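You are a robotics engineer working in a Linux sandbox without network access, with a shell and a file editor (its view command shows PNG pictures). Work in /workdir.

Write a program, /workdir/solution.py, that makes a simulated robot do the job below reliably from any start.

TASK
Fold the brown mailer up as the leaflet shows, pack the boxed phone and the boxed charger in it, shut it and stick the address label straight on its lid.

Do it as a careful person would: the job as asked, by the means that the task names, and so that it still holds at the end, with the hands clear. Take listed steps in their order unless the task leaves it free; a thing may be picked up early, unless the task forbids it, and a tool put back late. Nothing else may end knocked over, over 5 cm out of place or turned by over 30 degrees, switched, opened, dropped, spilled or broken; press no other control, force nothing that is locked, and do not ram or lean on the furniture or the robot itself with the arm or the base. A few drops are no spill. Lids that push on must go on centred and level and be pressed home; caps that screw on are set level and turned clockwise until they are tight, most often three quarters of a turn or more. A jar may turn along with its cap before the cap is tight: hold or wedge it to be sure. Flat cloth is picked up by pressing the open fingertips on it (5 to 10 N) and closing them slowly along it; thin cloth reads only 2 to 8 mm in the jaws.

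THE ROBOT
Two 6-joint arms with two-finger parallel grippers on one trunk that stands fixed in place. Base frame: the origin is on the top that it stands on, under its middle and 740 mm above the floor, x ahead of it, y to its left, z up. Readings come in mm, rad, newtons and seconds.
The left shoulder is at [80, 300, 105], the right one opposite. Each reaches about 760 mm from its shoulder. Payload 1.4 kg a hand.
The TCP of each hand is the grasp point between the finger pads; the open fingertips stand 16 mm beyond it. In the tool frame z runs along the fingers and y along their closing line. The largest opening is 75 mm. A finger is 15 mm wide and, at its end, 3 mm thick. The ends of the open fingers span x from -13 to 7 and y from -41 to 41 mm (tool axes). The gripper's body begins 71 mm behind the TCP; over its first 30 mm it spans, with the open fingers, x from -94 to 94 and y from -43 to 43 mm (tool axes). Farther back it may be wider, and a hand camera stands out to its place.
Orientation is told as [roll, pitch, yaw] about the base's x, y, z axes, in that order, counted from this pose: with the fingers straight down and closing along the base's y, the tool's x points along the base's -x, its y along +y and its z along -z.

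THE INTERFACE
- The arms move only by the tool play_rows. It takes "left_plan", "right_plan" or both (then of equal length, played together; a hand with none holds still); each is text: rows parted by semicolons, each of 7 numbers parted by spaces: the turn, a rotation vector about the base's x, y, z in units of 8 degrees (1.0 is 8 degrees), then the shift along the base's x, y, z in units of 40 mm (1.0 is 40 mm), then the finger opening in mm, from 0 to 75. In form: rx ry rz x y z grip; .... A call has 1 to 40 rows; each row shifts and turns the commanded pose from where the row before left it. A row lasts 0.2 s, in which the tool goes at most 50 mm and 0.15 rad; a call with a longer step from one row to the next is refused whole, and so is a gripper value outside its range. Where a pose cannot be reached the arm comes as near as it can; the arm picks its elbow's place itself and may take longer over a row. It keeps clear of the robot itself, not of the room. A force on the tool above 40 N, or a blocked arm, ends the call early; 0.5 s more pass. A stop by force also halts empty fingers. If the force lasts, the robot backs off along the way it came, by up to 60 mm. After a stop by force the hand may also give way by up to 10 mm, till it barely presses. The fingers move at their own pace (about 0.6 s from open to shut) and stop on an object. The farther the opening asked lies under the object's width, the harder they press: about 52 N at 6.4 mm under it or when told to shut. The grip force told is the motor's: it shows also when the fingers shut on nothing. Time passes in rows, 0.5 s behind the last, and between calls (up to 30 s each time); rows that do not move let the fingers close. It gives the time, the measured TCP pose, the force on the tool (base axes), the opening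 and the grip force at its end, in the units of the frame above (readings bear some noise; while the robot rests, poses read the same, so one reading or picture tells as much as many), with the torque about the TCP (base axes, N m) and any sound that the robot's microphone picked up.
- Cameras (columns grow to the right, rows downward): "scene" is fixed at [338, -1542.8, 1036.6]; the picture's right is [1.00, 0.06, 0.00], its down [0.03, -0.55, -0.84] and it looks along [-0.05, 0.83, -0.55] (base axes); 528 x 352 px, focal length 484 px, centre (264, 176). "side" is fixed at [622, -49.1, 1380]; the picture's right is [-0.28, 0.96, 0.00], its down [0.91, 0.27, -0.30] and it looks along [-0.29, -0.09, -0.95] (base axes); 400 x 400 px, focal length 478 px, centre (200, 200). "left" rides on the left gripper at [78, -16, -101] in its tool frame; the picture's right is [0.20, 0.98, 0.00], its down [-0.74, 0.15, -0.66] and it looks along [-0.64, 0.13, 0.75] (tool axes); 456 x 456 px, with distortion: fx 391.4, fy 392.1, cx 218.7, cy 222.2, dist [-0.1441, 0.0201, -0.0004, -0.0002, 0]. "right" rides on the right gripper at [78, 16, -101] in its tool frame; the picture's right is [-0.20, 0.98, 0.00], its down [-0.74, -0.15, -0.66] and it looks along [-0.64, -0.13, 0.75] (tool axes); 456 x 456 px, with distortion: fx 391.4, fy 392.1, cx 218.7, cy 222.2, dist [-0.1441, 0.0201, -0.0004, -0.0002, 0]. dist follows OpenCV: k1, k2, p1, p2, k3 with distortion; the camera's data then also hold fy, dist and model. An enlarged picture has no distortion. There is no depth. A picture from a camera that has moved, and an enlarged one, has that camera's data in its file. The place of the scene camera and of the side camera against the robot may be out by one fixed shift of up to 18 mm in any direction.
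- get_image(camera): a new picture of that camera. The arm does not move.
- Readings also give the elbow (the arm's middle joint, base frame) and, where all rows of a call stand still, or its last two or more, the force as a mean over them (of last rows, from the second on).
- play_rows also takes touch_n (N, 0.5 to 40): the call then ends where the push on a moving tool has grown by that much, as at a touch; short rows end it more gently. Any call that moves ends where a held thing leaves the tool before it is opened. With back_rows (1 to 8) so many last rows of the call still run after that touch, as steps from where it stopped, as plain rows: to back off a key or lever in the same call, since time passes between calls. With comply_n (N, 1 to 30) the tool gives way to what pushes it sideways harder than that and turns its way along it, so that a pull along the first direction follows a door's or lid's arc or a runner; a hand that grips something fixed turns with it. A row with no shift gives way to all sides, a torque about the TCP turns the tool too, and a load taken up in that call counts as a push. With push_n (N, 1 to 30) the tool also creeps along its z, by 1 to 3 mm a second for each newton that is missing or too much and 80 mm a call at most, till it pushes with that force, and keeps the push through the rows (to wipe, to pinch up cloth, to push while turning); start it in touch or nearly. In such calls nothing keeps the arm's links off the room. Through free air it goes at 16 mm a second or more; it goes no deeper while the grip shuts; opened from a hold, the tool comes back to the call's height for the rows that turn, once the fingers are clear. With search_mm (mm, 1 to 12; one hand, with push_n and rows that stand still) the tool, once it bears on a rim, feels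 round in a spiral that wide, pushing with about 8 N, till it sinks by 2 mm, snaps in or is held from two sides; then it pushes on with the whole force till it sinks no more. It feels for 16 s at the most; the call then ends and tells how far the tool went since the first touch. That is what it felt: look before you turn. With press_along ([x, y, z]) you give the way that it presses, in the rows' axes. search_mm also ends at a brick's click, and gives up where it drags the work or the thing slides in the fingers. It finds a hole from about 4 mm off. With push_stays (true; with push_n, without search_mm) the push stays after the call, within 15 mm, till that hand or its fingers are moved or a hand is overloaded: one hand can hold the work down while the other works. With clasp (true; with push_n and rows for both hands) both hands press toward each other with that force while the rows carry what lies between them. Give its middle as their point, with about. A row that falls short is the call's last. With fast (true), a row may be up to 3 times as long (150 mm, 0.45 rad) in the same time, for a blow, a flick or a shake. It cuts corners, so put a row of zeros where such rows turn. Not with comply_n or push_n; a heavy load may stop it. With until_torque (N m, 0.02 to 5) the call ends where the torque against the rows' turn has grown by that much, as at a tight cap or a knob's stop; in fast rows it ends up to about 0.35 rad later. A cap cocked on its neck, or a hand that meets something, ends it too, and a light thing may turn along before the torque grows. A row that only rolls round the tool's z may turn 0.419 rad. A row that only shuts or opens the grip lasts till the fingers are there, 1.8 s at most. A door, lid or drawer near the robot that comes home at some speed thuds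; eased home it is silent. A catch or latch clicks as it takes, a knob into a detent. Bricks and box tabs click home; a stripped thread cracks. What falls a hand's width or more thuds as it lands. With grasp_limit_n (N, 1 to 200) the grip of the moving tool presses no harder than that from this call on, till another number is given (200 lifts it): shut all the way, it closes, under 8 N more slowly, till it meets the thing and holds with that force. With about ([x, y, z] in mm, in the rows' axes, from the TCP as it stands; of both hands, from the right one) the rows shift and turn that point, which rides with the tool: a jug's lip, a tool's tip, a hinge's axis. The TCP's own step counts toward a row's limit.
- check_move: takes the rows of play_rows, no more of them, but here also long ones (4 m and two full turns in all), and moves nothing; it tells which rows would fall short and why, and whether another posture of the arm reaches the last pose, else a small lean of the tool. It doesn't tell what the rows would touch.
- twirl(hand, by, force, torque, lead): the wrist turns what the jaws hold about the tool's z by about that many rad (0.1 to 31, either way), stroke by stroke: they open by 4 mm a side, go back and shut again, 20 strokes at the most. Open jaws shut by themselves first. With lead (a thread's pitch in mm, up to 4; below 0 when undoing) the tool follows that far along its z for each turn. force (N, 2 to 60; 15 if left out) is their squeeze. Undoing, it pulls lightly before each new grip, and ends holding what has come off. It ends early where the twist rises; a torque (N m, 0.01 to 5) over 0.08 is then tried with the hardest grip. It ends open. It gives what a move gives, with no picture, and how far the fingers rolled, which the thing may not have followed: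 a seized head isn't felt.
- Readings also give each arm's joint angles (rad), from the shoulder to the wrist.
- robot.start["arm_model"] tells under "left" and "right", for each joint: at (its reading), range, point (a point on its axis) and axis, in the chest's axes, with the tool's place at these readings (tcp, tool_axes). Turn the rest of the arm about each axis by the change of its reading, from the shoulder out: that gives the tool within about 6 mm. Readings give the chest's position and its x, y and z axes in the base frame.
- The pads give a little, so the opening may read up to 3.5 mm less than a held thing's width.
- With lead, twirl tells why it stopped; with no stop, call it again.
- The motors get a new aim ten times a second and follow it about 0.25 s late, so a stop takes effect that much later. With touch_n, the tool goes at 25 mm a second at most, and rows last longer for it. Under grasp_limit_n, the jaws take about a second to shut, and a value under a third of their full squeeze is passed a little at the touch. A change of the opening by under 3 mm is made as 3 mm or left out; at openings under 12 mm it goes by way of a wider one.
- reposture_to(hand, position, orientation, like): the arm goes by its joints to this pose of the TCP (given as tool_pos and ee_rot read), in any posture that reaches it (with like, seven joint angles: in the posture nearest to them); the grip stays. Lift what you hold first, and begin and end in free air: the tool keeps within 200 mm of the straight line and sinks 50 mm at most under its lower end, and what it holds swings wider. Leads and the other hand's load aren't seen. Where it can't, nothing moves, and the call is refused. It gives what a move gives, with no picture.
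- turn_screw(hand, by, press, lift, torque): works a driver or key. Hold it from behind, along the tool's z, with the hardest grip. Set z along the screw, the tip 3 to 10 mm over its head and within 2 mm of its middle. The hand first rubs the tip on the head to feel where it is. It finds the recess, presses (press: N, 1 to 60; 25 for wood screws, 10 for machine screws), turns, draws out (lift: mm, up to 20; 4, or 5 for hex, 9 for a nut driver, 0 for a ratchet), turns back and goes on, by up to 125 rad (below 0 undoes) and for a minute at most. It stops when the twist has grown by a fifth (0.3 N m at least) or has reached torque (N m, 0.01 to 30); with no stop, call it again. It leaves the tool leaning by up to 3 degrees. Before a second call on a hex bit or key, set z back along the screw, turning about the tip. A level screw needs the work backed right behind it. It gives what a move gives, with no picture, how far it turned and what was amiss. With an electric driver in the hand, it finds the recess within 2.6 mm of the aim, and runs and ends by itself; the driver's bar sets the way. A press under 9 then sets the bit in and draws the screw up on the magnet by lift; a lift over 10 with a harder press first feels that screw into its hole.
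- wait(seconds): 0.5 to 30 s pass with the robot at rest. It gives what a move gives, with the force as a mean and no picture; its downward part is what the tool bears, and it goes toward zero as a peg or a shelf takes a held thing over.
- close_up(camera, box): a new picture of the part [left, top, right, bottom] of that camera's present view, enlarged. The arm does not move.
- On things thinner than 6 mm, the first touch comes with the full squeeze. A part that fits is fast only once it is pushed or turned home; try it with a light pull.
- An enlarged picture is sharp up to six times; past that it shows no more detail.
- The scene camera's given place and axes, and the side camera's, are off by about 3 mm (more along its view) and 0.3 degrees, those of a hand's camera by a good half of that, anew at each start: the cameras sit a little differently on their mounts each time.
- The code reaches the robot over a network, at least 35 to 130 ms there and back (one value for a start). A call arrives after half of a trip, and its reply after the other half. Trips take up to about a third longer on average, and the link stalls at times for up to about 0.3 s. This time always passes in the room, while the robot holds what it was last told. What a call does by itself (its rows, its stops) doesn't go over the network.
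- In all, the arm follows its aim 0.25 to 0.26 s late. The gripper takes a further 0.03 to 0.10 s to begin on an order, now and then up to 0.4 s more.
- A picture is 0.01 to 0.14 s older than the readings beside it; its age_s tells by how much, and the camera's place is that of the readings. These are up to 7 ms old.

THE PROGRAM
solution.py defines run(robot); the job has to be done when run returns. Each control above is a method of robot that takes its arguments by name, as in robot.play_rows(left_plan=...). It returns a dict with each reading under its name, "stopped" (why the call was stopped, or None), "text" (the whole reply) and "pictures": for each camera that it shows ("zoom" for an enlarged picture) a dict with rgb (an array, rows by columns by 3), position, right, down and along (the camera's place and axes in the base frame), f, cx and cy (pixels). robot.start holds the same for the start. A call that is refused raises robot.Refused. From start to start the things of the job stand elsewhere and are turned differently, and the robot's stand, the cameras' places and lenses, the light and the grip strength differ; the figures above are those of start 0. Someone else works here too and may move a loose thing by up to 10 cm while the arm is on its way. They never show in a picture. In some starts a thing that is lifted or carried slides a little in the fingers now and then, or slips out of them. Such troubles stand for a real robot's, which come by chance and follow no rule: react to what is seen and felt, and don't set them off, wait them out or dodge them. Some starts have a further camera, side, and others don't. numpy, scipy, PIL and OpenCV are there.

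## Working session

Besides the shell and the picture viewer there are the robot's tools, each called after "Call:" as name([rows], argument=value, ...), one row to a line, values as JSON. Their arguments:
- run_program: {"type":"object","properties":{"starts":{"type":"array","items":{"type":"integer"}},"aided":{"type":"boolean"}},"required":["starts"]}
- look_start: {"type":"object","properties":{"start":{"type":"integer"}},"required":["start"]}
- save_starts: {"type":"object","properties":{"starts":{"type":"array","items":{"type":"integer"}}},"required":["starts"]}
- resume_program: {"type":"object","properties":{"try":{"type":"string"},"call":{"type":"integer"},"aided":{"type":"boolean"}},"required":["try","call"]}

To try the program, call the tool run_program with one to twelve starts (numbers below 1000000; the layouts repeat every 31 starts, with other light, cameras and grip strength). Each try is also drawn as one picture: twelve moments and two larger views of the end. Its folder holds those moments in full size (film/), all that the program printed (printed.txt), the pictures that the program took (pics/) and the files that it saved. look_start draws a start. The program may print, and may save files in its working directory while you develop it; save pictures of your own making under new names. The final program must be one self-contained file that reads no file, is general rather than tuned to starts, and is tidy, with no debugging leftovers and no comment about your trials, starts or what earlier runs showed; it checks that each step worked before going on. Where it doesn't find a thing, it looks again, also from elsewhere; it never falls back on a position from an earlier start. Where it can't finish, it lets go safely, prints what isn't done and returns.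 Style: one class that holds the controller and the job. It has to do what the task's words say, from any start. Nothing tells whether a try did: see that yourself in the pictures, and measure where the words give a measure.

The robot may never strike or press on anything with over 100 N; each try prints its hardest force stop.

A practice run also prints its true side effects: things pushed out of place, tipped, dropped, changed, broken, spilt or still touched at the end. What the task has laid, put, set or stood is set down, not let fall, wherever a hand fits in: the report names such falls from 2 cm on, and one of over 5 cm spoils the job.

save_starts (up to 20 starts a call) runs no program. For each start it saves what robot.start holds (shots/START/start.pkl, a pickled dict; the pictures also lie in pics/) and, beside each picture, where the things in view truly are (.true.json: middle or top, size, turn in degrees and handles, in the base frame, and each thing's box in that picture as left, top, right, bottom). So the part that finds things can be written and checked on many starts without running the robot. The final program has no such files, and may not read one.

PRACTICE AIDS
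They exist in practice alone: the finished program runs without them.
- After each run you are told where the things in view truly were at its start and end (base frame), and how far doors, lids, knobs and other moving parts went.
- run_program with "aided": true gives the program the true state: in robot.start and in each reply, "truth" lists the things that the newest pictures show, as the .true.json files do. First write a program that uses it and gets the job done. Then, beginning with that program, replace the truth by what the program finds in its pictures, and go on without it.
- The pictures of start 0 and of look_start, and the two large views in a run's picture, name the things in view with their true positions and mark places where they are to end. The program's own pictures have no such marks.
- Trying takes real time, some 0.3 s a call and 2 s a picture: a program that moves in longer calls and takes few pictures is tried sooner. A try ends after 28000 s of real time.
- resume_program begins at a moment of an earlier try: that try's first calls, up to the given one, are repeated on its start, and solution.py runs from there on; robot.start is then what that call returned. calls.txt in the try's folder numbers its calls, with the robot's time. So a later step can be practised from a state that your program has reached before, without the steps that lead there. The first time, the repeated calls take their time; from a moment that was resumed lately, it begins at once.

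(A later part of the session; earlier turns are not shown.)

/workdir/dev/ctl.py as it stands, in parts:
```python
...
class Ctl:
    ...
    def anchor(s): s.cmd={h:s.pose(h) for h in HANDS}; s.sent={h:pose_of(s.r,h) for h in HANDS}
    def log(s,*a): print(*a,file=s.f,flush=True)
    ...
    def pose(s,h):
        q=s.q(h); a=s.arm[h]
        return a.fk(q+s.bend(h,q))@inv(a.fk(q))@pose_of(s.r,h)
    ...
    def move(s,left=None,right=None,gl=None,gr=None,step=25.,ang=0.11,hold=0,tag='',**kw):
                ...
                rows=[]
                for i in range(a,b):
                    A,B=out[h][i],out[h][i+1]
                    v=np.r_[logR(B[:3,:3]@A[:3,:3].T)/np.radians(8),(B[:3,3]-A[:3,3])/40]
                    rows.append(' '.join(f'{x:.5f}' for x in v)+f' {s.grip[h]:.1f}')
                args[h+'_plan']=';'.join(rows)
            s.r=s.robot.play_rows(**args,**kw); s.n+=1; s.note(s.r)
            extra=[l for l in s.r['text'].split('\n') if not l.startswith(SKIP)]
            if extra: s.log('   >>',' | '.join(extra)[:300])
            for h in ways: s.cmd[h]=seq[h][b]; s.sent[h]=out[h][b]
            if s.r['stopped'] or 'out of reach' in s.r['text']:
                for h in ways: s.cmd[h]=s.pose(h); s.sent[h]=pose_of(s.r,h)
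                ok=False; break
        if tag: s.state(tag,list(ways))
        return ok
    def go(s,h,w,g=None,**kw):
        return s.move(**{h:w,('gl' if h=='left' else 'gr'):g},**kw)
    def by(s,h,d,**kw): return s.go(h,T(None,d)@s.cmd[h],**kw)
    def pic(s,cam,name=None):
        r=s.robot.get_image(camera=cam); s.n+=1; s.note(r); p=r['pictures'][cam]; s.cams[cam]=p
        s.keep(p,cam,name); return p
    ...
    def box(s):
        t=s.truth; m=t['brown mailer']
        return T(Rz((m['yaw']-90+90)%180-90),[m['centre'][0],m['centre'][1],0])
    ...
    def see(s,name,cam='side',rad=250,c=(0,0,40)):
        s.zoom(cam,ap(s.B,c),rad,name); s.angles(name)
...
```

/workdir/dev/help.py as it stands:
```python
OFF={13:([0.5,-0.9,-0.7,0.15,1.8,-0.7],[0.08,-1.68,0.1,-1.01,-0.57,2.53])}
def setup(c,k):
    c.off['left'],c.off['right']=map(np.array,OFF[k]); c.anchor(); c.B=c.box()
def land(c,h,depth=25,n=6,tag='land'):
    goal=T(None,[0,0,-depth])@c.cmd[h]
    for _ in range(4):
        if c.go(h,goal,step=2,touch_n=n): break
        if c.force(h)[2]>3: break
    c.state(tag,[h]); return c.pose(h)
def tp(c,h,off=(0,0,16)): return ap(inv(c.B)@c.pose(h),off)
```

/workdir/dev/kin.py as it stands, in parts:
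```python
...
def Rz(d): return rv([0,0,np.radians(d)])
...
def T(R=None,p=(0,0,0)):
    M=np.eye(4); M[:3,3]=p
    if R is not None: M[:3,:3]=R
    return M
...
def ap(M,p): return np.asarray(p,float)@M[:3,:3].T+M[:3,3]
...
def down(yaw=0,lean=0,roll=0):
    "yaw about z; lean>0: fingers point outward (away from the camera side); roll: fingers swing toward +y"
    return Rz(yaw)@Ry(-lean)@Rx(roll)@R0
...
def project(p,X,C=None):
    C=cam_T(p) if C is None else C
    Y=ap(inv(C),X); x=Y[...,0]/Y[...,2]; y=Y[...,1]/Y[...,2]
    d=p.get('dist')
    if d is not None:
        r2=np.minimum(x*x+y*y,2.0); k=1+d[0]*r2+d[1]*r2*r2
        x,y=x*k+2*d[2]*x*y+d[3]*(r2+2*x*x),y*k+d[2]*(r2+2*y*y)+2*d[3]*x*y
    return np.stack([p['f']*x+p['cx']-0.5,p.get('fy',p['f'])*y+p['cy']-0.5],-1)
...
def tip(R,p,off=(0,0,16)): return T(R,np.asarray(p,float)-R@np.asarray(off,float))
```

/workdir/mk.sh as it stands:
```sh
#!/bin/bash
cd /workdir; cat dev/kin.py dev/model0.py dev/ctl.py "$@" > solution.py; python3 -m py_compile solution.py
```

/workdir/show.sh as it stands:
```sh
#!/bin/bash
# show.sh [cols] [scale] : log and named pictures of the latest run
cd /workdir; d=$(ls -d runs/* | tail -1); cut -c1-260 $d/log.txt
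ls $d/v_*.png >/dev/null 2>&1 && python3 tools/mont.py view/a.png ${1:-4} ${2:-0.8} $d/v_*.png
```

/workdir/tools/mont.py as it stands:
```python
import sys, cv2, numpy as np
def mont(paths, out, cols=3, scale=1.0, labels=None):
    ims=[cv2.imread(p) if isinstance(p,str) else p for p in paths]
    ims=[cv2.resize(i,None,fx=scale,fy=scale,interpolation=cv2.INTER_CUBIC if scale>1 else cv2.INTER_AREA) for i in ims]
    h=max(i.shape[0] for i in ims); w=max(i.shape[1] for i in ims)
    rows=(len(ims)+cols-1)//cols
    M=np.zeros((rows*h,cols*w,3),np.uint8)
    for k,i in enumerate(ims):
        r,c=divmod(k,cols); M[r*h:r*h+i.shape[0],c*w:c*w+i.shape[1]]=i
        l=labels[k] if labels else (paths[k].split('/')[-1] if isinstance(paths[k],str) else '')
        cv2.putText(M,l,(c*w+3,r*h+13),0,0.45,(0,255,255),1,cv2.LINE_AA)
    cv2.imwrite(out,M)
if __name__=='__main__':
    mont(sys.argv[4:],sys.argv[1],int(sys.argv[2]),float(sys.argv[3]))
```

Call:
run_program(starts=[13], aided=true)

```text
start 13: the program ran to its end; ended at 37 s after 28 calls; force stops 0; side effects: post box is still touched; picture: runs/008_start13/film.png
truly, at the start (base frame, mm): brown mailer middle [262.0, 17.0, 2.0], turned 92.0 degrees; boxed phone middle [286.0, -343.0, 9.0], turned -174.0 degrees; brown mailer inside top [258.0, 16.0, 3.0], turned 92.0 degrees; boxed charger middle [173.0, -410.0, 10.0], turned 87.0 degrees; address label middle [367.0, 341.0, 75.0], turned 83.0 degrees; label feeder middle [330.0, 346.0, 38.0], turned 83.0 degrees; brown mailer right front ear middle [354.0, 155.0, 2.0], turned to -0.0 degrees (shut 90.0, open 0.0); brown mailer right inner wall middle [254.0, 226.0, 2.0], turned to 0.0 degrees (shut 90.0, open 0.0); brown mailer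 left inner wall middle [270.0, -193.0, 2.0], turned to 0.0 degrees (shut 90.0, open 0.0); brown mailer right wall top middle [255.0, 191.0, 2.0], turned to 0.0 degrees (shut 90.0, open 0.0); brown mailer left front ear middle [364.0, -115.0, 2.0], turned to -0.0 degrees (shut 90.0, open 0.0); brown mailer left wall top middle [268.0, -158.0, 2.0], turned to 0.0 degrees (shut 90.0, open 0.0); brown mailer right outer wall middle [257.0, 156.0, 2.0], turned to 0.0 degrees (shut 90.0, open 0.0); brown mailer left outer wall middle [267.0, -123.0, 2.0], turned to 0.0 degrees (shut 90.0, open 0.0); brown mailer front wall middle [360.0, 20.0, 2.0], turned to 0.0 degrees (shut 90.0, open 0.0); brown mailer right back ear middle [160.0, 148.0, 2.0], turned to 0.0 degrees (shut 90.0, open 0.0)
truly, at the end (base frame, mm): brown mailer middle [250.0, 14.0, 2.0], turned 92.0 degrees; boxed phone middle [286.0, -343.0, 9.0], turned -174.0 degrees; brown mailer inside top [246.0, 14.0, 3.0], turned 92.0 degrees; boxed charger middle [173.0, -410.0, 10.0], turned 87.0 degrees; address label middle [367.0, 341.0, 75.0], turned 83.0 degrees; brown mailer right outer wall middle [245.0, 154.0, 2.0], turned to 0.0 degrees (shut 90.0, open 0.0); brown mailer front wall middle [348.0, 18.0, 2.0], turned to 1.1 degrees (shut 90.0, open 0.0); brown mailer back wall middle [152.0, 10.0, 2.0], turned to 0.0 degrees (shut 90.0, open 0.0); brown mailer right back ear middle [148.0, 145.0, 2.0], turned to 0.0 degrees (shut 90.0, open 0.0); brown mailer right wall top middle [243.0, 189.0, 2.0], turned to -0.0 degrees (shut 90.0, open 0.0); brown mailer left front ear middle [352.0, -117.0, 2.0], turned to -0.0 degrees (shut 90.0, open 0.0); brown mailer right front ear middle [342.0, 153.0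, 2.0], turned to 0.0 degrees (shut 90.0, open 0.0); brown mailer right inner wall middle [242.0, 223.0, 2.0], turned to -0.0 degrees (shut 90.0, open 0.0); brown mailer left outer wall middle [256.0, -126.0, 2.0], turned to -0.0 degrees (shut 90.0, open 0.0); brown mailer right lid wing middle [50.0, 127.0, 2.0], turned to 0.0 degrees (shut 90.0, open 0.0); brown mailer lid middle [56.0, 6.0, 2.0], turned to -0.0 degrees (shut 90.0, open 0.0)
truly, parts that move: brown mailer right front ear turns from 90 (shut) to 0 (open) degrees: -0 at the start, -0 to -0 on the way, 0 at the end; brown mailer right inner wall turns from 90 (shut) to 0 (open) degrees: 0 at the start, 0 to 0 on the way, -0 at the end; brown mailer left inner wall turns from 90 (shut) to 0 (open) degrees: 0 at the start, 0 to 0 on the way, 0 at the end; brown mailer right wall top turns from 90 (shut) to 0 (open) degrees: 0 at the start, 0 to 0 on the way, -0 at the end; brown mailer left front ear turns from 90 (shut) to 0 (open) degrees: -0 at the start, -0 to -0 on the way, -0 at the end; brown mailer left wall top turns from 90 (shut) to 0 (open) degrees: 0 at the start, 0 to 0 on the way, 0 at the end; brown mailer right outer wall turns from 90 (shut) to 0 (open) degrees: 0 at the start, 0 to 0 on the way, 0 at the end; brown mailer left outer wall turns from 90 (shut) to 0 (open) degrees: 0 at the start, 0 to 0 on the way, -0 at the end
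```

```bash
cd /workdir; ./show.sh 4 0.75
```

```text
   >> stopped in row 5 (left hand): the force on the tool changed by as much as was asked; the commanded pose now lies on the row's line, as far along as the tool got
   >> stopped in row 3 (left hand): the force on the tool changed by as much as was asked; the commanded pose now lies on the row's line, as far along as the tool got
   >> stopped in row 4 (left hand): the force on the tool changed by as much as was asked; the commanded pose now lies on the row's line, as far along as the tool got
   >> stopped in row 3 (left hand): the force on the tool changed by as much as was asked; the commanded pose now lies on the row's line, as far along as the tool got
#5 9s land l tip[-9.6 60.3  6. ] lag[0. 0. 0.] rl[0. 0. 0.] F[-0.6  1.6  3.8] w0.0
#6 10s press l tip[-10.2  60.    6. ] lag[ 0.6  0.3 -2. ] rl[ 0.  -0.   0.1] F[0.5 1.6 6.2] w0.0
#7 13s drag l tip[-30.7  57.4   6.4] lag[-9.   3.7 -2.4] rl[0.6 1.9 0.4] F[ 4.  -1.1  4.1] w0.0
  TRUTH drag [252.0, 15.0, 2.0] 93.0 0 
#9 16s above r tip[146.4 -52.9   9.9] lag[-2.6  2.8 -0.9] rl[ 0.1  0.2 -0.3] F[-0.7  0.   2.2] w0.0
   >> stopped in row 9 (right hand): the force on the tool changed by as much as was asked; the commanded pose now lies on the row's line, as far along as the tool got
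   >> stopped in row 3 (right hand): the force on the tool changed by as much as was asked; the commanded pose now lies on the row's line, as far along as the tool got
   >> stopped in row 4 (right hand): the force on the tool changed by as much as was asked; the commanded pose now lies on the row's line, as far along as the tool got
   >> stopped in row 4 (right hand): the force on the tool changed by as much as was asked; the commanded pose now lies on the row's line, as far along as the tool got
#13 22s land r tip[143.5 -50.2  -1.7] lag[0. 0. 0.] rl[0. 0. 0.] F[-1.  -0.9  1.3] w0.0
#15 24s in r tip[142.8 -49.9  -1.3] lag[-2.8 -0.3  0.2] rl[-0.1  0.5  0.2] F[5.7 1.  2.1] w0.0
#16 25s in r tip[142.4 -50.   -1.5] lag[-6.4 -0.4  0.3] rl[-0.3  1.1  0.3] F[6.6 0.6 3.1] w0.0
#17 26s in r tip[141.7 -49.8  -1.4] lag[-9.7 -0.7  0.2] rl[-0.3  2.1  0.2] F[6.7 0.5 3.4] w0.0
#18 28s in r tip[140.1 -49.5  -1.4] lag[-12.1  -1.1   0.2] rl[-0.3  2.7  0.3] F[6.6 0.1 4.3] w0.0
#20 30s a15 r tip[127.2 -51.7   8.9] lag[-1.8  1.7  4.2] rl[0.6 0.2 0.1] F[ 0.7  0.3 -1.7] w0.0
  TRUTH a15 [250.0, 14.0, 2.0] 92.0 0 fw=1
#22 32s a30 r tip[120.9 -51.2  23.1] lag[-0.9  1.1  3.2] rl[0.5 0.2 0.1] F[ 1.8  0.7 -1.1] w0.0
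  TRUTH a30 [250.0, 14.0, 2.0] 92.0 0 fw=1
#24 34s a50 r tip[109.  -50.3  36.9] lag[-1.3  0.3  4. ] rl[0.4 0.2 0.1] F[ 4.   1.9 -0.1] w0.0
  TRUTH a50 [250.0, 14.0, 2.0] 92.0 0 fw=1
#27 37s off r tip[141.1 -49.6  55.5] lag[ 0.3 -0.3  1.2] rl[0.4 0.2 0.5] F[-5.2 -2.  -1.1] w0.0
  TRUTH off [250.0, 14.0, 2.0] 92.0 0 fw=1
```

View /workdir/view/a.png

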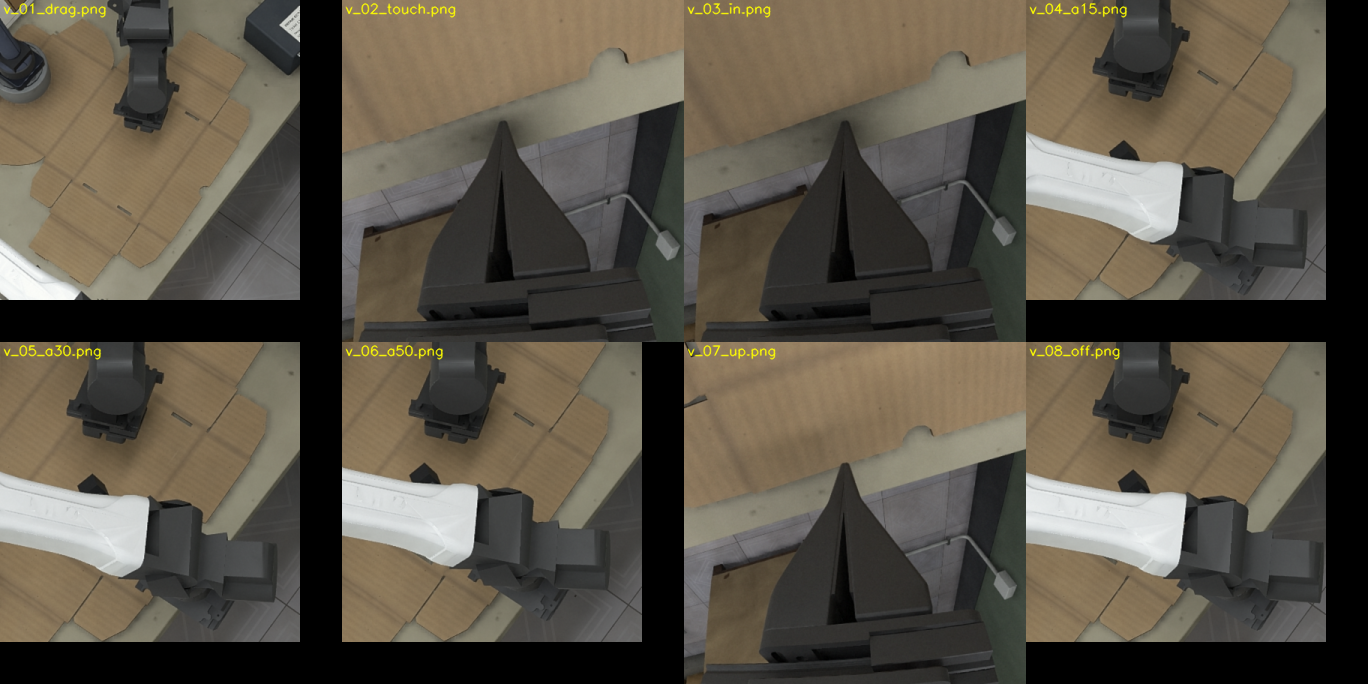

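```bash
cd /workdir; python3 - <<'E'
s=open('dev/ctl.py').read()
s=s.replace("if extra: s.log('   >>',' | '.join(extra)[:300])","extra=[l for l in extra if 'changed by as much' not in l]\n            if extra: s.log('   >>',' | '.join(extra)[:200])")
open('dev/ctl.py','w').write(s)
E
cat > dev/e3.py <<'E'
def exp(c):
    setup(c,13); B=c.B
    RL=down(-90,15)
    L=lambda p:B@tip(RL,p)
    c.move(left=[T(down(-20,10),[330,200,150]),L([-10,20,40]),L([-10,20,12])],gl=60,gr=0)
    c.go('left',L([-10,20,0]),step=2,hold=3,tag='press')
    c.by('left',[-40,0,0],step=4,hold=2,tag='drag'); c.by('left',[8,0,-3],step=4,hold=2,tag='hold'); c.see('drag')
    B=c.B=c.box()
    RR=down(0,0,15)
    Rr=lambda p,R=RR:B@tip(R,p,(6,0,16))
    c.move(right=[T(down(10,10),[380,-200,120]),Rr([136,-25,30]),Rr([136,-25,9])],tag='above')
    for z in (3,1,-1,-3): c.go('right',Rr([136,-25,z]),step=2,hold=3,tag=f'z{z}')
    z=-1.5
    for x in (125,115,105): c.go('right',Rr([x,-25,z]),step=3,hold=2,tag='in')
    c.pic('right','in')
    arc=lambda a,r:np.array([66.4+r*np.cos(np.radians(a)),-25,z+r*np.sin(np.radians(a))])
    for a in (15,30,50):
        c.go('right',Rr(arc(a,63)-[25,0,0]),step=3,hold=2,tag=f'a{a}'); c.see(f'a{a}',rad=170,c=(50,0,30))
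    c.pic('right','up')
    c.go('right',Rr(arc(40,90)),step=5,hold=2,tag='off'); c.see('off',rad=170,c=(50,0,30))
E
./mk.sh dev/help.py dev/e3.py
```

```text
(no output)
```

Call:
run_program(starts=[13], aided=true)

```text
start 13: the program ran to its end; ended at 33 s after 23 calls; force stops 0; side effects: post box is still touched; picture: runs/009_start13/film.png
truly, at the start (base frame, mm): brown mailer middle [262.0, 17.0, 2.0], turned 92.0 degrees; boxed phone middle [286.0, -343.0, 9.0], turned -174.0 degrees; brown mailer inside top [258.0, 16.0, 3.0], turned 92.0 degrees; boxed charger middle [173.0, -410.0, 10.0], turned 87.0 degrees; address label middle [367.0, 341.0, 75.0], turned 83.0 degrees; label feeder middle [330.0, 346.0, 38.0], turned 83.0 degrees; brown mailer right front ear middle [354.0, 155.0, 2.0], turned to -0.0 degrees (shut 90.0, open 0.0); brown mailer right inner wall middle [254.0, 226.0, 2.0], turned to 0.0 degrees (shut 90.0, open 0.0); brown mailer left inner wall middle [270.0, -193.0, 2.0], turned to 0.0 degrees (shut 90.0, open 0.0); brown mailer right wall top middle [255.0, 191.0, 2.0], turned to 0.0 degrees (shut 90.0, open 0.0); brown mailer left front ear middle [364.0, -115.0, 2.0], turned to -0.0 degrees (shut 90.0, open 0.0); brown mailer left wall top middle [268.0, -158.0, 2.0], turned to 0.0 degrees (shut 90.0, open 0.0); brown mailer right outer wall middle [257.0, 156.0, 2.0], turned to 0.0 degrees (shut 90.0, open 0.0); brown mailer left outer wall middle [267.0, -123.0, 2.0], turned to 0.0 degrees (shut 90.0, open 0.0); brown mailer front wall middle [360.0, 20.0, 2.0], turned to 0.0 degrees (shut 90.0, open 0.0); brown mailer right back ear middle [160.0, 148.0, 2.0], turned to 0.0 degrees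 (shut 90.0, open 0.0)
truly, at the end (base frame, mm): brown mailer middle [252.0, 13.0, 2.0], turned 92.0 degrees; boxed phone middle [286.0, -343.0, 9.0], turned -174.0 degrees; brown mailer inside top [248.0, 13.0, 3.0], turned 92.0 degrees; boxed charger middle [173.0, -410.0, 10.0], turned 87.0 degrees; address label middle [367.0, 341.0, 75.0], turned 83.0 degrees; brown mailer front wall middle [350.0, 16.0, 2.0], turned to -0.0 degrees (shut 90.0, open 0.0); brown mailer back wall middle [154.0, 10.0, 2.0], turned to 0.0 degrees (shut 90.0, open 0.0); brown mailer left front ear middle [353.0, -119.0, 2.0], turned to 0.0 degrees (shut 90.0, open 0.0); brown mailer right outer wall middle [248.0, 153.0, 2.0], turned to 0.5 degrees (shut 90.0, open 0.0); brown mailer right back ear middle [151.0, 145.0, 2.0], turned to 0.0 degrees (shut 90.0, open 0.0); brown mailer right wall top middle [247.0, 188.0, 2.0], turned to -0.0 degrees (shut 90.0, open 0.0); brown mailer left outer wall middle [257.0, -127.0, 2.0], turned to 0.0 degrees (shut 90.0, open 0.0); brown mailer right front ear middle [345.0, 151.0, 2.0], turned to 0.0 degrees (shut 90.0, open 0.0); brown mailer left back ear middle [160.0, -124.0, 2.0], turned to 0.0 degrees (shut 90.0, open 0.0); brown mailer lid middle [58.0, 7.0, 2.0], turned to -0.0 degrees (shut 90.0, open 0.0); brown mailer left wall top middle [258.0, -161.0, 2.0], turned to -0.0 degrees (shut 90.0, open 0.0)
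truly, parts that move: brown mailer right front ear turns from 90 (shut) to 0 (open) degrees: -0 at the start, -0 to -0 on the way, 0 at the end; brown mailer right inner wall turns from 90 (shut) to 0 (open) degrees: 0 at the start, 0 to 0 on the way, -0 at the end; brown mailer left inner wall turns from 90 (shut) to 0 (open) degrees: 0 at the start, 0 to 0 on the way, 0 at the end; brown mailer right wall top turns from 90 (shut) to 0 (open) degrees: 0 at the start, 0 to 0 on the way, -0 at the end; brown mailer left front ear turns from 90 (shut) to 0 (open) degrees: -0 at the start, -0 to -0 on the way, 0 at the end; brown mailer left wall top turns from 90 (shut) to 0 (open) degrees: 0 at the start, 0 to 0 on the way, -0 at the end; brown mailer right outer wall turns from 90 (shut) to 0 (open) degrees: 0 at the start, 0 to 0.6 on the way, 0.5 at the end; brown mailer left outer wall turns from 90 (shut) to 0 (open) degrees: 0 at the start, 0 to 0 on the way, 0 at the end
```

```bash
cd /workdir; ./show.sh 4 0.75
```

```text
#2 6s press l tip[-9.9 21.2  4.3] lag[-0.  -1.2 -4.3] rl[-0.1 -0.2 -0.4] F[ 1.2 -0.6 14.2] w59.9
#3 10s drag l tip[-25.5  16.9   8.3] lag[-24.6   3.6  -8.3] rl[0.5 6.5 0.5] F[ 7.5  2.8 16.6] w59.2
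#4 11s hold l tip[-24.4  17.6   6.7] lag[-17.7   2.9  -9.7] rl[ 0.5  4.8 -0.1] F[ 2.6  3.7 23. ] w59.4
  TRUTH drag [255.0, 14.0, 2.0] 92.0 0 fw=0 row=1
#6 14s above r tip[142.6 -25.8   9.1] lag[-0.6  0.8 -0.1] rl[ 0.1  0.4 -0.3] F[ 0.9 -0.2  1.8] w0.0
#7 16s z3 r tip[141.3 -25.8   2.9] lag[0.7 0.8 0.1] rl[ 0.2  0.1 -0.3] F[2.2 0.7 1. ] w0.0
#8 18s z1 r tip[142.  -26.    1.6] lag[-0.1  1.  -0.6] rl[ 0.2  0.3 -0.2] F[0.3 0.  0.9] w0.0
#9 19s z-1 r tip[142.3 -25.6  -0.1] lag[-0.3  0.6 -0.9] rl[ 0.1  0.3 -0.2] F[ 0.1 -0.2  1.2] w0.0
#10 20s z-3 r tip[143.2 -26.1  -2. ] lag[-1.2  1.  -1. ] rl[ 0.2  0.3 -0.1] F[-1.4 -0.9  1.4] w0.0
#11 22s in r tip[139.  -24.3  -1.4] lag[-7.9 -1.  -0.1] rl[-0.4  1.8 -0.1] F[6.  1.3 2.2] w0.0
#12 24s in r tip[132.6 -24.6  -1.5] lag[-11.5  -0.8   0. ] rl[-0.5  2.6 -0. ] F[6.7 0.  3.6] w0.0
#13 26s in r tip[129.7 -24.4  -0.4] lag[-18.7  -1.3  -1.1] rl[-1.   3.8  0.4] F[13.1 -1.7  4.6] w0.0
#15 28s a15 r tip[128.4 -26.2   9.6] lag[-20.2   0.5   5.2] rl[ 0.   4.3 -0.2] F[ 5.6 -0.5 -3.8] w0.0
  TRUTH a15 [253.0, 13.0, 2.0] 92.0 0 bw=0 fw=8 row=0
#17 30s a30 r tip[102.8 -26.1  27.5] lag[-0.9  1.1  2.5] rl[ 0.2  0.  -0.2] F[ 1.2  0.1 -1.4] w0.0
  TRUTH a30 [252.0, 13.0, 2.0] 92.0 0 row=0
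   >> right hand out of reach, approached as far as the arm can: row 7 (row 7: the arm would meet the other arm; short by 3.0 mm and 0.0 rad)
#19 32s a50 r tip[101.8 -26.4  29.2] lag[0. 0. 0.] rl[0. 0. 0.] F[ 2.8  1.  -0.6] w0.0
  TRUTH a50 [252.0, 13.0, 2.0] 92.0 0 row=0
   >> right hand out of reach, approached as far as the arm can: row 1 (row 1: the arm would meet the other arm; short by 4.0 mm and 0.0 rad)
#22 33s off r tip[101.8 -26.4  29.3] lag[0. 0. 0.] rl[0. 0. 0.] F[ 2.2  1.3 -1.1] w0.0
  TRUTH off [252.0, 13.0, 2.0] 92.0 0 row=0
```

```bash
cd /workdir; pip list 2>/dev/null | head -30; which gcc g++ cc; cat > dev/e4.py <<'E'
def exp(c):
    setup(c,13); B=c.B
    RL=down(-70,25)
    L=lambda p:c.B@tip(RL,p)
    c.move(left=[T(down(-20,10),[330,200,150]),L([-40,0,40]),L([-40,0,8])],gl=60,gr=0)
    c.go('left',L([-40,0,8]),hold=8,push_n=2,tag='push')
    c.by('left',[60,0,0],step=4,hold=2,push_n=2,tag='drag'); c.anchor()
    c.by('left',[0,0,20],step=4,hold=2,tag='up'); c.see('drag')
    B=c.B=c.box()
    c.go('left',[L([0,60,25]),L([0,60,8])]); c.go('left',L([0,60,-1]),step=2,hold=3,tag='press')
    RR=down(20,0,25)
    Rr=lambda p,R=RR:B@tip(R,p,(6,0,16))
    c.move(right=[T(down(10,10,10),[380,-200,100]),Rr([140,-70,30]),Rr([140,-70,-15])],tag='above')
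    c.go('right',Rr([105,-70,-15]),step=4,hold=2,tag='in')
    c.pic('right','in')
    arc=lambda a,r:np.array([66.4+r*np.cos(np.radians(a)),-70,r*np.sin(np.radians(a))])
    for a in (0,15,30,45,60):
        c.go('right',Rr(arc(a,63)-[25,0,15]),step=3,hold=2,tag=f'a{a}'); c.see(f'a{a}',rad=170,c=(50,0,30))
    c.go('right',Rr([150,-70,35]),step=5,hold=2,tag='off'); c.see('off',rad=170,c=(50,0,30))
    for a in (75,90,105,120,135):
        c.go('right',[Rr([150,-70,25]),Rr(arc(a-25,45)+[3,0,0]),Rr(arc(a,45)+[-4,0,0])],step=5,hold=2,tag=f'a{a}'); c.see(f'a{a}',rad=170,c=(50,0,30))
        c.go('right',Rr([150,-70,35]),step=8,hold=2); c.see('off',rad=170,c=(50,0,30))
    c.r=c.robot.wait(seconds=30); c.see('wait',rad=170,c=(50,0,30))
E
./mk.sh dev/help.py dev/e4.py
```

```text
which: no gcc in (/usr/local/sbin:/usr/local/bin:/usr/sbin:/usr/bin:/sbin:/bin)
which: no g++ in (/usr/local/sbin:/usr/local/bin:/usr/sbin:/usr/bin:/sbin:/bin)
which: no cc in (/usr/local/sbin:/usr/local/bin:/usr/sbin:/usr/bin:/sbin:/bin)
```

Call:
run_program(starts=[13], aided=true)

```text
start 13: the program ran to its end; ended at 114 s after 44 calls; force stops 0; side effects: post box is still touched; picture: runs/010_start13/film.png
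truly, at the start (base frame, mm): brown mailer middle [262.0, 17.0, 2.0], turned 92.0 degrees; boxed phone middle [286.0, -343.0, 9.0], turned -174.0 degrees; brown mailer inside top [258.0, 16.0, 3.0], turned 92.0 degrees; boxed charger middle [173.0, -410.0, 10.0], turned 87.0 degrees; address label middle [367.0, 341.0, 75.0], turned 83.0 degrees; label feeder middle [330.0, 346.0, 38.0], turned 83.0 degrees; brown mailer right front ear middle [354.0, 155.0, 2.0], turned to -0.0 degrees (shut 90.0, open 0.0); brown mailer right inner wall middle [254.0, 226.0, 2.0], turned to 0.0 degrees (shut 90.0, open 0.0); brown mailer left inner wall middle [270.0, -193.0, 2.0], turned to 0.0 degrees (shut 90.0, open 0.0); brown mailer right wall top middle [255.0, 191.0, 2.0], turned to 0.0 degrees (shut 90.0, open 0.0); brown mailer left front ear middle [364.0, -115.0, 2.0], turned to -0.0 degrees (shut 90.0, open 0.0); brown mailer left wall top middle [268.0, -158.0, 2.0], turned to 0.0 degrees (shut 90.0, open 0.0); brown mailer right outer wall middle [257.0, 156.0, 2.0], turned to 0.0 degrees (shut 90.0, open 0.0); brown mailer left outer wall middle [267.0, -123.0, 2.0], turned to 0.0 degrees (shut 90.0, open 0.0); brown mailer front wall middle [360.0, 20.0, 2.0], turned to 0.0 degrees (shut 90.0, open 0.0); brown mailer right back ear middle [160.0, 148.0, 2.0], turned to 0.0 degrees (shut 90.0, open 0.0)
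truly, at the end (base frame, mm): brown mailer middle [271.0, 11.0, 2.0], turned 92.0 degrees; boxed phone middle [286.0, -343.0, 9.0], turned -174.0 degrees; brown mailer inside top [267.0, 11.0, 3.0], turned 92.0 degrees; boxed charger middle [173.0, -410.0, 10.0], turned 87.0 degrees; address label middle [367.0, 341.0, 75.0], turned 83.0 degrees; brown mailer right outer wall middle [266.0, 151.0, 2.0], turned to 0.0 degrees (shut 90.0, open 0.0); brown mailer left front ear middle [372.0, -121.0, 2.0], turned to -0.0 degrees (shut 90.0, open 0.0); brown mailer front wall middle [369.0, 14.0, 2.0], turned to 0.0 degrees (shut 90.0, open 0.0); brown mailer right wall top middle [265.0, 186.0, 2.0], turned to -0.0 degrees (shut 90.0, open 0.0); brown mailer right front ear middle [363.0, 149.0, 2.0], turned to 0.0 degrees (shut 90.0, open 0.0); brown mailer back wall middle [173.0, 7.0, 2.0], turned to 0.0 degrees (shut 90.0, open 0.0); brown mailer right back ear middle [170.0, 142.0, 2.0], turned to 0.0 degrees (shut 90.0, open 0.0); brown mailer right inner wall middle [264.0, 220.0, 2.0], turned to -0.0 degrees (shut 90.0, open 0.0); brown mailer left outer wall middle [276.0, -129.0, 2.0], turned to 0.0 degrees (shut 90.0, open 0.0); brown mailer left wall top middle [277.0, -164.0, 2.0], turned to -0.0 degrees (shut 90.0, open 0.0); brown mailer right lid wing middle [71.0, 125.0, 2.0], turned to 0.0 degrees (shut 90.0, open 0.0)
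truly, parts that move: brown mailer right front ear turns from 90 (shut) to 0 (open) degrees: -0 at the start, -0 to -0 on the way, 0 at the end; brown mailer right inner wall turns from 90 (shut) to 0 (open) degrees: 0 at the start, 0 to 0 on the way, -0 at the end; brown mailer left inner wall turns from 90 (shut) to 0 (open) degrees: 0 at the start, 0 to 0 on the way, -0 at the end; brown mailer right wall top turns from 90 (shut) to 0 (open) degrees: 0 at the start, 0 to 0 on the way, -0 at the end; brown mailer left front ear turns from 90 (shut) to 0 (open) degrees: -0 at the start, -0 to -0 on the way, -0 at the end; brown mailer left wall top turns from 90 (shut) to 0 (open) degrees: 0 at the start, 0 to 0 on the way, -0 at the end; brown mailer right outer wall turns from 90 (shut) to 0 (open) degrees: 0 at the start, 0 to 0 on the way, 0 at the end; brown mailer left outer wall turns from 90 (shut) to 0 (open) degrees: 0 at the start, 0 to 0 on the way, 0 at the end
```

```bash
cd /workdir; ./show.sh 7 0.5
```

```text
#2 6s push l tip[-38.9   0.3   7.1] lag[-1.1 -0.4  0.9] rl[-0.4  0.1 -0.5] F[-0.9  1.6  3.2] w60.0
#3 10s drag l tip[20.4 -3.8  5.8] lag[-0.5  1.7  2.2] rl[ 0.  -0.6 -0.1] F[-3.4  2.4  1.4] w60.0
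#4 12s up l tip[22.3 -4.2 24. ] lag[-1.9  0.4  1.8] rl[-0.1  0.1  0. ] F[-0.2 -0.4 -2.1] w60.0
  TRUTH drag [271.0, 13.0, 2.0] 92.0 0 
#7 16s press l tip[ 0.8 61.4  4.4] lag[-0.8 -1.4 -5.4] rl[ 0.2  0.  -0.1] F[-0.8  6.1 23.8] w59.8
#8 19s above r tip[146.4 -69.4 -14.1] lag[-0.8  1.5 -0.9] rl[0.1 0.4 0.3] F[-0.4  0.8  1.3] w0.0
#9 22s in r tip[141.8 -67.4 -16.7] lag[-31.1  -1.6   1.7] rl[-1.1  7.5 -0.1] F[11.7 -3.   6.6] w0.0
#11 23s a0 r tip[141.7 -67.4 -16.8] lag[-31.7  -1.6   1.8] rl[-1.   7.5 -0.1] F[11.7 -2.7  6.3] w0.0
  TRUTH a0 [271.0, 13.0, 2.0] 92.0 0 
#13 25s a15 r tip[142.7 -67.9 -11.2] lag[-34.8  -1.3  12.5] rl[-0.   8.3 -0.3] F[ 8.8  0.6 -8.6] w0.0
  TRUTH a15 [271.0, 13.0, 2.0] 92.0 0 
#15 28s a30 r tip[103.1 -71.   14.2] lag[-1.6  3.   2.3] rl[ 0.5  0.5 -0.2] F[ 2.5  0.6 -1.3] w0.0
  TRUTH a30 [271.0, 13.0, 2.0] 92.0 0 
#17 30s a45 r tip[ 92.2 -69.8  26.5] lag[-0.7  1.8  3.1] rl[ 0.4  0.3 -0.1] F[ 2.8  1.  -1. ] w0.0
  TRUTH a45 [271.0, 12.0, 2.0] 92.0 0 
#19 32s a60 r tip[ 78.3 -70.9  36.7] lag[0.2 3.  2.8] rl[ 0.4  0.3 -0.1] F[ 3.1  0.9 -0.3] w0.0
  TRUTH a60 [271.0, 12.0, 2.0] 92.0 0 
#21 36s off r tip[155.4 -69.   33. ] lag[0.2 1.  2. ] rl[0.5 0.2 0.3] F[-5.9 -1.7 -0.7] w0.0
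  TRUTH off [271.0, 12.0, 2.0] 92.0 0 
#23 41s a75 r tip[ 79.9 -70.1  40.7] lag[-0.3  2.2  2.8] rl[ 0.4  0.1 -0.2] F[4.4 1.5 0.2] w0.0
  TRUTH a75 [271.0, 12.0, 2.0] 92.0 0 
  TRUTH off [271.0, 12.0, 2.0] 92.0 0 
#27 49s a90 r tip[ 67.4 -69.7  42.2] lag[0.6 1.8 2.8] rl[ 0.3  0.1 -0.1] F[4.3 1.2 0.4] w0.0
  TRUTH a90 [271.0, 12.0, 2.0] 92.0 0 
  TRUTH off [271.0, 12.0, 2.0] 92.0 0 
#31 59s a105 r tip[ 56.8 -67.5  40.6] lag[-0.4 -0.5  2.8] rl[ 0.2  0.  -0.1] F[4.  1.2 0.1] w0.0
  TRUTH a105 [271.0, 12.0, 2.0] 92.0 0 
  TRUTH off [271.0, 12.0, 2.0] 92.0 0 
#35 68s a120 r tip[ 45.6 -68.2  35.1] lag[-0.1  0.2  3.9] rl[ 0.2  0.1 -0.1] F[4.1 1.3 0.2] w0.0
  TRUTH a120 [271.0, 12.0, 2.0] 92.0 0 
  TRUTH off [271.0, 12.0, 2.0] 92.0 0 
#39 79s a135 r tip[ 34.  -66.8  29.3] lag[ 2.3 -1.1  2.5] rl[ 0.1  0.  -0.2] F[4.  1.2 0. ] w0.0
  TRUTH a135 [271.0, 11.0, 2.0] 92.0 0 
  TRUTH off [271.0, 11.0, 2.0] 92.0 0 
  TRUTH wait [271.0, 11.0, 2.0] 92.0 0 
```

```bash
cd /workdir; cat >> dev/help.py <<'E'
def slack(c,h):
    c.go(h,c.pose(h),step=6)
def drag(c,h,d,n=5,yaw=0):
    P0=c.pose(h); goal=ap(P0,[0,0,16])+d
    c.go(h,c.cmd[h],hold=6,push_n=n)
    for k in range(5):
        e=goal-ap(c.pose(h),[0,0,16]); e[2]=0
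        if np.linalg.norm(e)<2: break
        c.by(h,e,step=4,hold=2,push_n=n,tag='drag')
E
cat > dev/e4.py <<'E'
def exp(c):
    setup(c,13); B=c.B
    RL=down(-70,15)
    L=lambda p:c.B@tip(RL,p)
    c.move(left=[T(down(-20,10),[330,200,150]),L([-40,0,40]),L([-40,0,8])],gl=60,gr=0)
    drag(c,'left',[55,0,0])
    c.by('left',[0,0,25],step=8,hold=2,tag='up'); c.see('drag')
    if c.box()[0,3]<290: return
    B=c.B=c.box(); RL=down(-70,25)
    c.go('left',[L([0,60,25]),L([0,60,8])]); c.go('left',L([0,60,0]),step=2,hold=3,tag='press')
    RR=down(20,0,30)
    Rr=lambda p,R=RR:B@tip(R,p,(6,0,16))
    c.move(right=[T(down(10,10,10),[380,-200,100]),Rr([145,-70,30]),Rr([145,-70,-15])],tag='above')
    c.go('right',Rr([105,-70,-15]),step=4,hold=2,tag='in')
    c.pic('right','in')
    arc=lambda a,r:np.array([66.4+r*np.cos(np.radians(a)),-70,r*np.sin(np.radians(a))])
    for a in (15,30,45,60):
        c.go('right',Rr(arc(a,63)-[25,0,15]),step=3,hold=2,tag=f'a{a}'); c.see(f'a{a}',rad=170,c=(50,0,30))
    if c.truth['front wall']['now']<20: return
    c.go('right',Rr([150,-70,35]),step=5,hold=2,tag='off'); c.see('off',rad=170,c=(50,0,30))
    for a in (75,90,105,120,135):
        b=c.truth['front wall']['now']
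        c.go('right',[Rr([150,-70,20])]+[Rr(arc(x,45)+[-4,0,0]) for x in np.linspace(b-15,a,6)],step=5,hold=2,tag=f'a{a}'); c.see(f'a{a}',rad=170,c=(50,0,30))
        c.go('right',Rr([150,-70,35]),step=8,hold=2); c.see('off',rad=170,c=(50,0,30))
    c.r=c.robot.wait(seconds=30); c.see('wait',rad=170,c=(50,0,30))
E
./mk.sh dev/help.py dev/e4.py
```

```text
(no output)
```

Call:
run_program(starts=[13], aided=true)

```text
start 13: the program ran to its end; ended at 118 s after 43 calls; force stops 0; side effects: post box is still touched; picture: runs/011_start13/film.png
truly, at the start (base frame, mm): brown mailer middle [262.0, 17.0, 2.0], turned 92.0 degrees; boxed phone middle [286.0, -343.0, 9.0], turned -174.0 degrees; brown mailer inside top [258.0, 16.0, 3.0], turned 92.0 degrees; boxed charger middle [173.0, -410.0, 10.0], turned 87.0 degrees; address label middle [367.0, 341.0, 75.0], turned 83.0 degrees; label feeder middle [330.0, 346.0, 38.0], turned 83.0 degrees; brown mailer right front ear middle [354.0, 155.0, 2.0], turned to -0.0 degrees (shut 90.0, open 0.0); brown mailer right inner wall middle [254.0, 226.0, 2.0], turned to 0.0 degrees (shut 90.0, open 0.0); brown mailer left inner wall middle [270.0, -193.0, 2.0], turned to 0.0 degrees (shut 90.0, open 0.0); brown mailer right wall top middle [255.0, 191.0, 2.0], turned to 0.0 degrees (shut 90.0, open 0.0); brown mailer left front ear middle [364.0, -115.0, 2.0], turned to -0.0 degrees (shut 90.0, open 0.0); brown mailer left wall top middle [268.0, -158.0, 2.0], turned to 0.0 degrees (shut 90.0, open 0.0); brown mailer right outer wall middle [257.0, 156.0, 2.0], turned to 0.0 degrees (shut 90.0, open 0.0); brown mailer left outer wall middle [267.0, -123.0, 2.0], turned to 0.0 degrees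 (shut 90.0, open 0.0); brown mailer front wall middle [360.0, 20.0, 2.0], turned to 0.0 degrees (shut 90.0, open 0.0); brown mailer right back ear middle [160.0, 148.0, 2.0], turned to 0.0 degrees (shut 90.0, open 0.0)
truly, at the end (base frame, mm): brown mailer middle [291.0, 11.0, 2.0], turned 90.0 degrees; boxed phone middle [286.0, -343.0, 9.0], turned -174.0 degrees; brown mailer inside top [287.0, 11.0, 3.0], turned 90.0 degrees; boxed charger middle [173.0, -410.0, 10.0], turned 87.0 degrees; address label middle [367.0, 341.0, 75.0], turned 83.0 degrees; brown mailer right outer wall middle [291.0, 151.0, 2.0], turned to 0.0 degrees (shut 90.0, open 0.0); brown mailer left front ear middle [377.0, -123.0, 26.0], turned to -0.0 degrees (shut 90.0, open 0.0); brown mailer front wall middle [377.0, 12.0, 27.0], turned to 53.1 degrees (shut 90.0, open 0.0); brown mailer right front ear middle [375.0, 147.0, 26.0], turned to 0.0 degrees (shut 90.0, open 0.0); brown mailer right wall top middle [290.0, 186.0, 2.0], turned to -0.0 degrees (shut 90.0, open 0.0); brown mailer back wall middle [193.0, 11.0, 2.0], turned to 0.0 degrees (shut 90.0, open 0.0); brown mailer right back ear middle [194.0, 146.0, 2.0], turned to 0.0 degrees (shut 90.0, open 0.0); brown mailer right inner wall middle [290.0, 221.0, 2.0], turned to -0.0 degrees (shut 90.0, open 0.0); brown mailer left outer wall middle [292.0, -129.0, 2.0], turned to 0.0 degrees (shut 90.0, open 0.0); brown mailer left wall top middle [292.0, -163.0, 2.0], turned to -0.0 degrees (shut 90.0, open 0.0); brown mailer right lid wing middle [95.0, 131.0, 2.0], turned to 0.0 degrees (shut 90.0, open 0.0)
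truly, parts that move: brown mailer right front ear turns from 90 (shut) to 0 (open) degrees: -0 at the start, -0 to -0 on the way, 0 at the end; brown mailer right inner wall turns from 90 (shut) to 0 (open) degrees: 0 at the start, 0 to 0 on the way, -0 at the end; brown mailer left inner wall turns from 90 (shut) to 0 (open) degrees: 0 at the start, 0 to 0 on the way, -0 at the end; brown mailer right wall top turns from 90 (shut) to 0 (open) degrees: 0 at the start, 0 to 0 on the way, -0 at the end; brown mailer left front ear turns from 90 (shut) to 0 (open) degrees: -0 at the start, -0 to -0 on the way, -0 at the end; brown mailer left wall top turns from 90 (shut) to 0 (open) degrees: 0 at the start, 0 to 0 on the way, -0 at the end; brown mailer right outer wall turns from 90 (shut) to 0 (open) degrees: 0 at the start, 0 to 0 on the way, 0 at the end; brown mailer left outer wall turns from 90 (shut) to 0 (open) degrees: 0 at the start, 0 to 0 on the way, 0 at the end
```

```bash
cd /workdir; ./show.sh 7 0.5
```

```text
#3 10s drag l tip[10.1 -1.4  4.9] lag[ 5.3 -0.1  3.1] rl[ 0.  -1.5 -0.6] F[-4.8  2.   5. ] w59.8
#4 11s drag l tip[16.3 -1.7  4.6] lag[ 5.8 -0.1  3.4] rl[-0.3 -1.5 -0.7] F[-5.   1.9  4.7] w59.8
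#5 13s up l tip[23.1 -5.7 25.4] lag[-1.1  3.6  7.6] rl[ 0.3 -0.4 -0.2] F[-0.9  0.2 -1.6] w60.0
  TRUTH drag [294.0, 15.0, 2.0] 92.0 0 
#8 16s press l tip[ 0.  60.2  1.1] lag[-0.  -0.2 -1.1] rl[-0.1 -0.4 -0.4] F[-1.   7.7 25.8] w59.9
#9 20s above r tip[150.9 -68.3 -15.3] lag[-0.3  0.3  0.3] rl[ 0.2 -0.1  0. ] F[-2.6 -0.3  1. ] w0.0
#10 22s in r tip[130.6 -68.3 -17.5] lag[-20.   -0.4   2.5] rl[-0.9  5.  -0.3] F[10.6 -2.6  4.6] w0.0
#12 25s a15 r tip[129.3 -70.   -7.4] lag[-21.5   1.4   8.7] rl[ 0.3  5.6 -0.5] F[ 9.1 -0.9 -3.1] w0.0
  TRUTH a15 [293.0, 15.0, 2.0] 92.0 0 fw=8
#14 27s a30 r tip[123.8 -73.4   5. ] lag[-22.4   4.7  11.5] rl[ 1.1  5.7 -0.7] F[10.3 -1.  -3.7] w0.0
  TRUTH a30 [291.0, 13.0, 2.0] 91.0 0 fw=19
#16 29s a45 r tip[115.9 -73.8  19.5] lag[-24.6   5.   10. ] rl[ 1.   6.5 -1. ] F[10.9 -1.5 -1.7] w0.0
  TRUTH a45 [291.0, 13.0, 2.0] 90.0 0 fw=34
#18 31s a60 r tip[105.9 -73.3  31.1] lag[-27.6   4.4   8.4] rl[ 0.8  7.5 -1. ] F[12.3 -3.6  1.9] w0.0
  TRUTH a60 [291.0, 13.0, 2.0] 90.0 0 fw=48
#20 36s off r tip[155.4 -68.9  34.4] lag[0.2 0.9 0.6] rl[0.5 0.1 0.1] F[-6.2 -1.4 -0.9] w0.0
  TRUTH off [291.0, 13.0, 2.0] 90.0 0 fw=22
#22 42s a75 r tip[101.  -70.   36.1] lag[-21.4   1.3   7.3] rl[-0.2  5.6 -0.7] F[10.5 -1.2  1.5] w0.0
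  TRUTH a75 [291.0, 13.0, 2.0] 90.0 0 fw=54
  TRUTH off [291.0, 13.0, 2.0] 90.0 0 fw=26
#26 52s a90 r tip[ 87.6 -69.   40.9] lag[-19.5   0.4   4.1] rl[-0.4  5.1 -0.2] F[10.  -1.4  3.9] w0.0
  TRUTH a90 [291.0, 13.0, 2.0] 90.0 0 fw=68
  TRUTH off [291.0, 13.0, 2.0] 90.0 0 fw=33
#30 62s a105 r tip[ 68.9 -68.4  41.2] lag[-12.5   0.    2.3] rl[-0.1  3.2 -0.2] F[ 8.  -0.9  2. ] w0.0
  TRUTH a105 [291.0, 13.0, 2.0] 90.0 0 fw=86
  TRUTH off [291.0, 12.0, 2.0] 90.0 0 fw=43
#34 72s a120 r tip[ 65.4 -64.3  35.4] lag[-19.7  -4.3   3.6] rl[-0.9  4.8 -0.3] F[ 8.8 -0.3  1.8] w0.0
  TRUTH a120 [291.0, 12.0, 2.0] 90.0 0 fw=90
  TRUTH off [291.0, 12.0, 2.0] 90.0 0 fw=47
#38 84s a135 r tip[ 58.4 -63.3  28.8] lag[-22.   -5.4   3. ] rl[-1.6  5.8 -0.2] F[ 9.5 -0.1  3.1] w0.0
  TRUTH a135 [291.0, 12.0, 2.0] 90.0 0 fw=102
  TRUTH off [291.0, 12.0, 2.0] 90.0 0 fw=53
  TRUTH wait [291.0, 11.0, 2.0] 90.0 0 fw=53
```

```bash
cd /workdir; cat > dev/maps.py <<'E'
for f in('kin','blank'): exec(open(f'/workdir/dev/{f}.py').read())
import sys,os; sys.path.insert(0,'tools')
from mont import mont
def truth(s):
    th={}
    for c in ['scene','side','left','right']:
        for t in json.load(open(f'shots/{s}/pics/000_{c}.true.json'))['things']: th[t['name']]=t
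    return th
if __name__=='__main__':
  ims=[]; S=0.25
  for s in range(31):
    st=pickle.load(open(f'shots/{s}/start.pkl','rb')); p=st['pictures']['side']; th=truth(s)
    xs=np.arange(-200,520,1/S); ys=np.arange(-800,700,1/S)
    G=np.stack(list(np.meshgrid(xs,ys,indexing='ij'))+[np.zeros((len(xs),len(ys)))],-1)
    uv=project(p,G).astype(np.float32); im=cv2.remap(p['rgb'],uv[...,0],uv[...,1],cv2.INTER_LINEAR)[:,:,::-1].copy()
    px=lambda P:np.round((np.asarray(P)[:,[1,0]]-[ys[0],xs[0]])*S).astype(np.int32)
    m=th['brown mailer']; B=T(Rz(m['yaw']-90),m['centre'])
    cv2.polylines(im,[px(ap(B,np.c_[OUT,0*OUT[:,0]]))],True,(0,255,255),1)
    for n in('label feeder','address label','boxed phone','boxed charger'):
        if n in th:
            t=th[n]; cv2.polylines(im,[px(ap(T(Rz(t['yaw']),t['centre']),np.array([[1,1,0],[1,-1,0],[-1,-1,0],[-1,1,0]])*np.array(t['size'])/2))],True,(0,0,255),1)
    for c in([60,300],[60,-300],[0,0]): cv2.circle(im,tuple(px([c])[0]),int(45*S),(0,255,0),1)
    cv2.line(im,tuple(px([[400,-800]])[0]),tuple(px([[400,700]])[0]),(255,0,255),1)
    ims.append(im)
  mont(ims,'view/a.png',4,1.0,[str(s) for s in range(31)])
E
python3 dev/maps.py
```

```text
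(no output)
```

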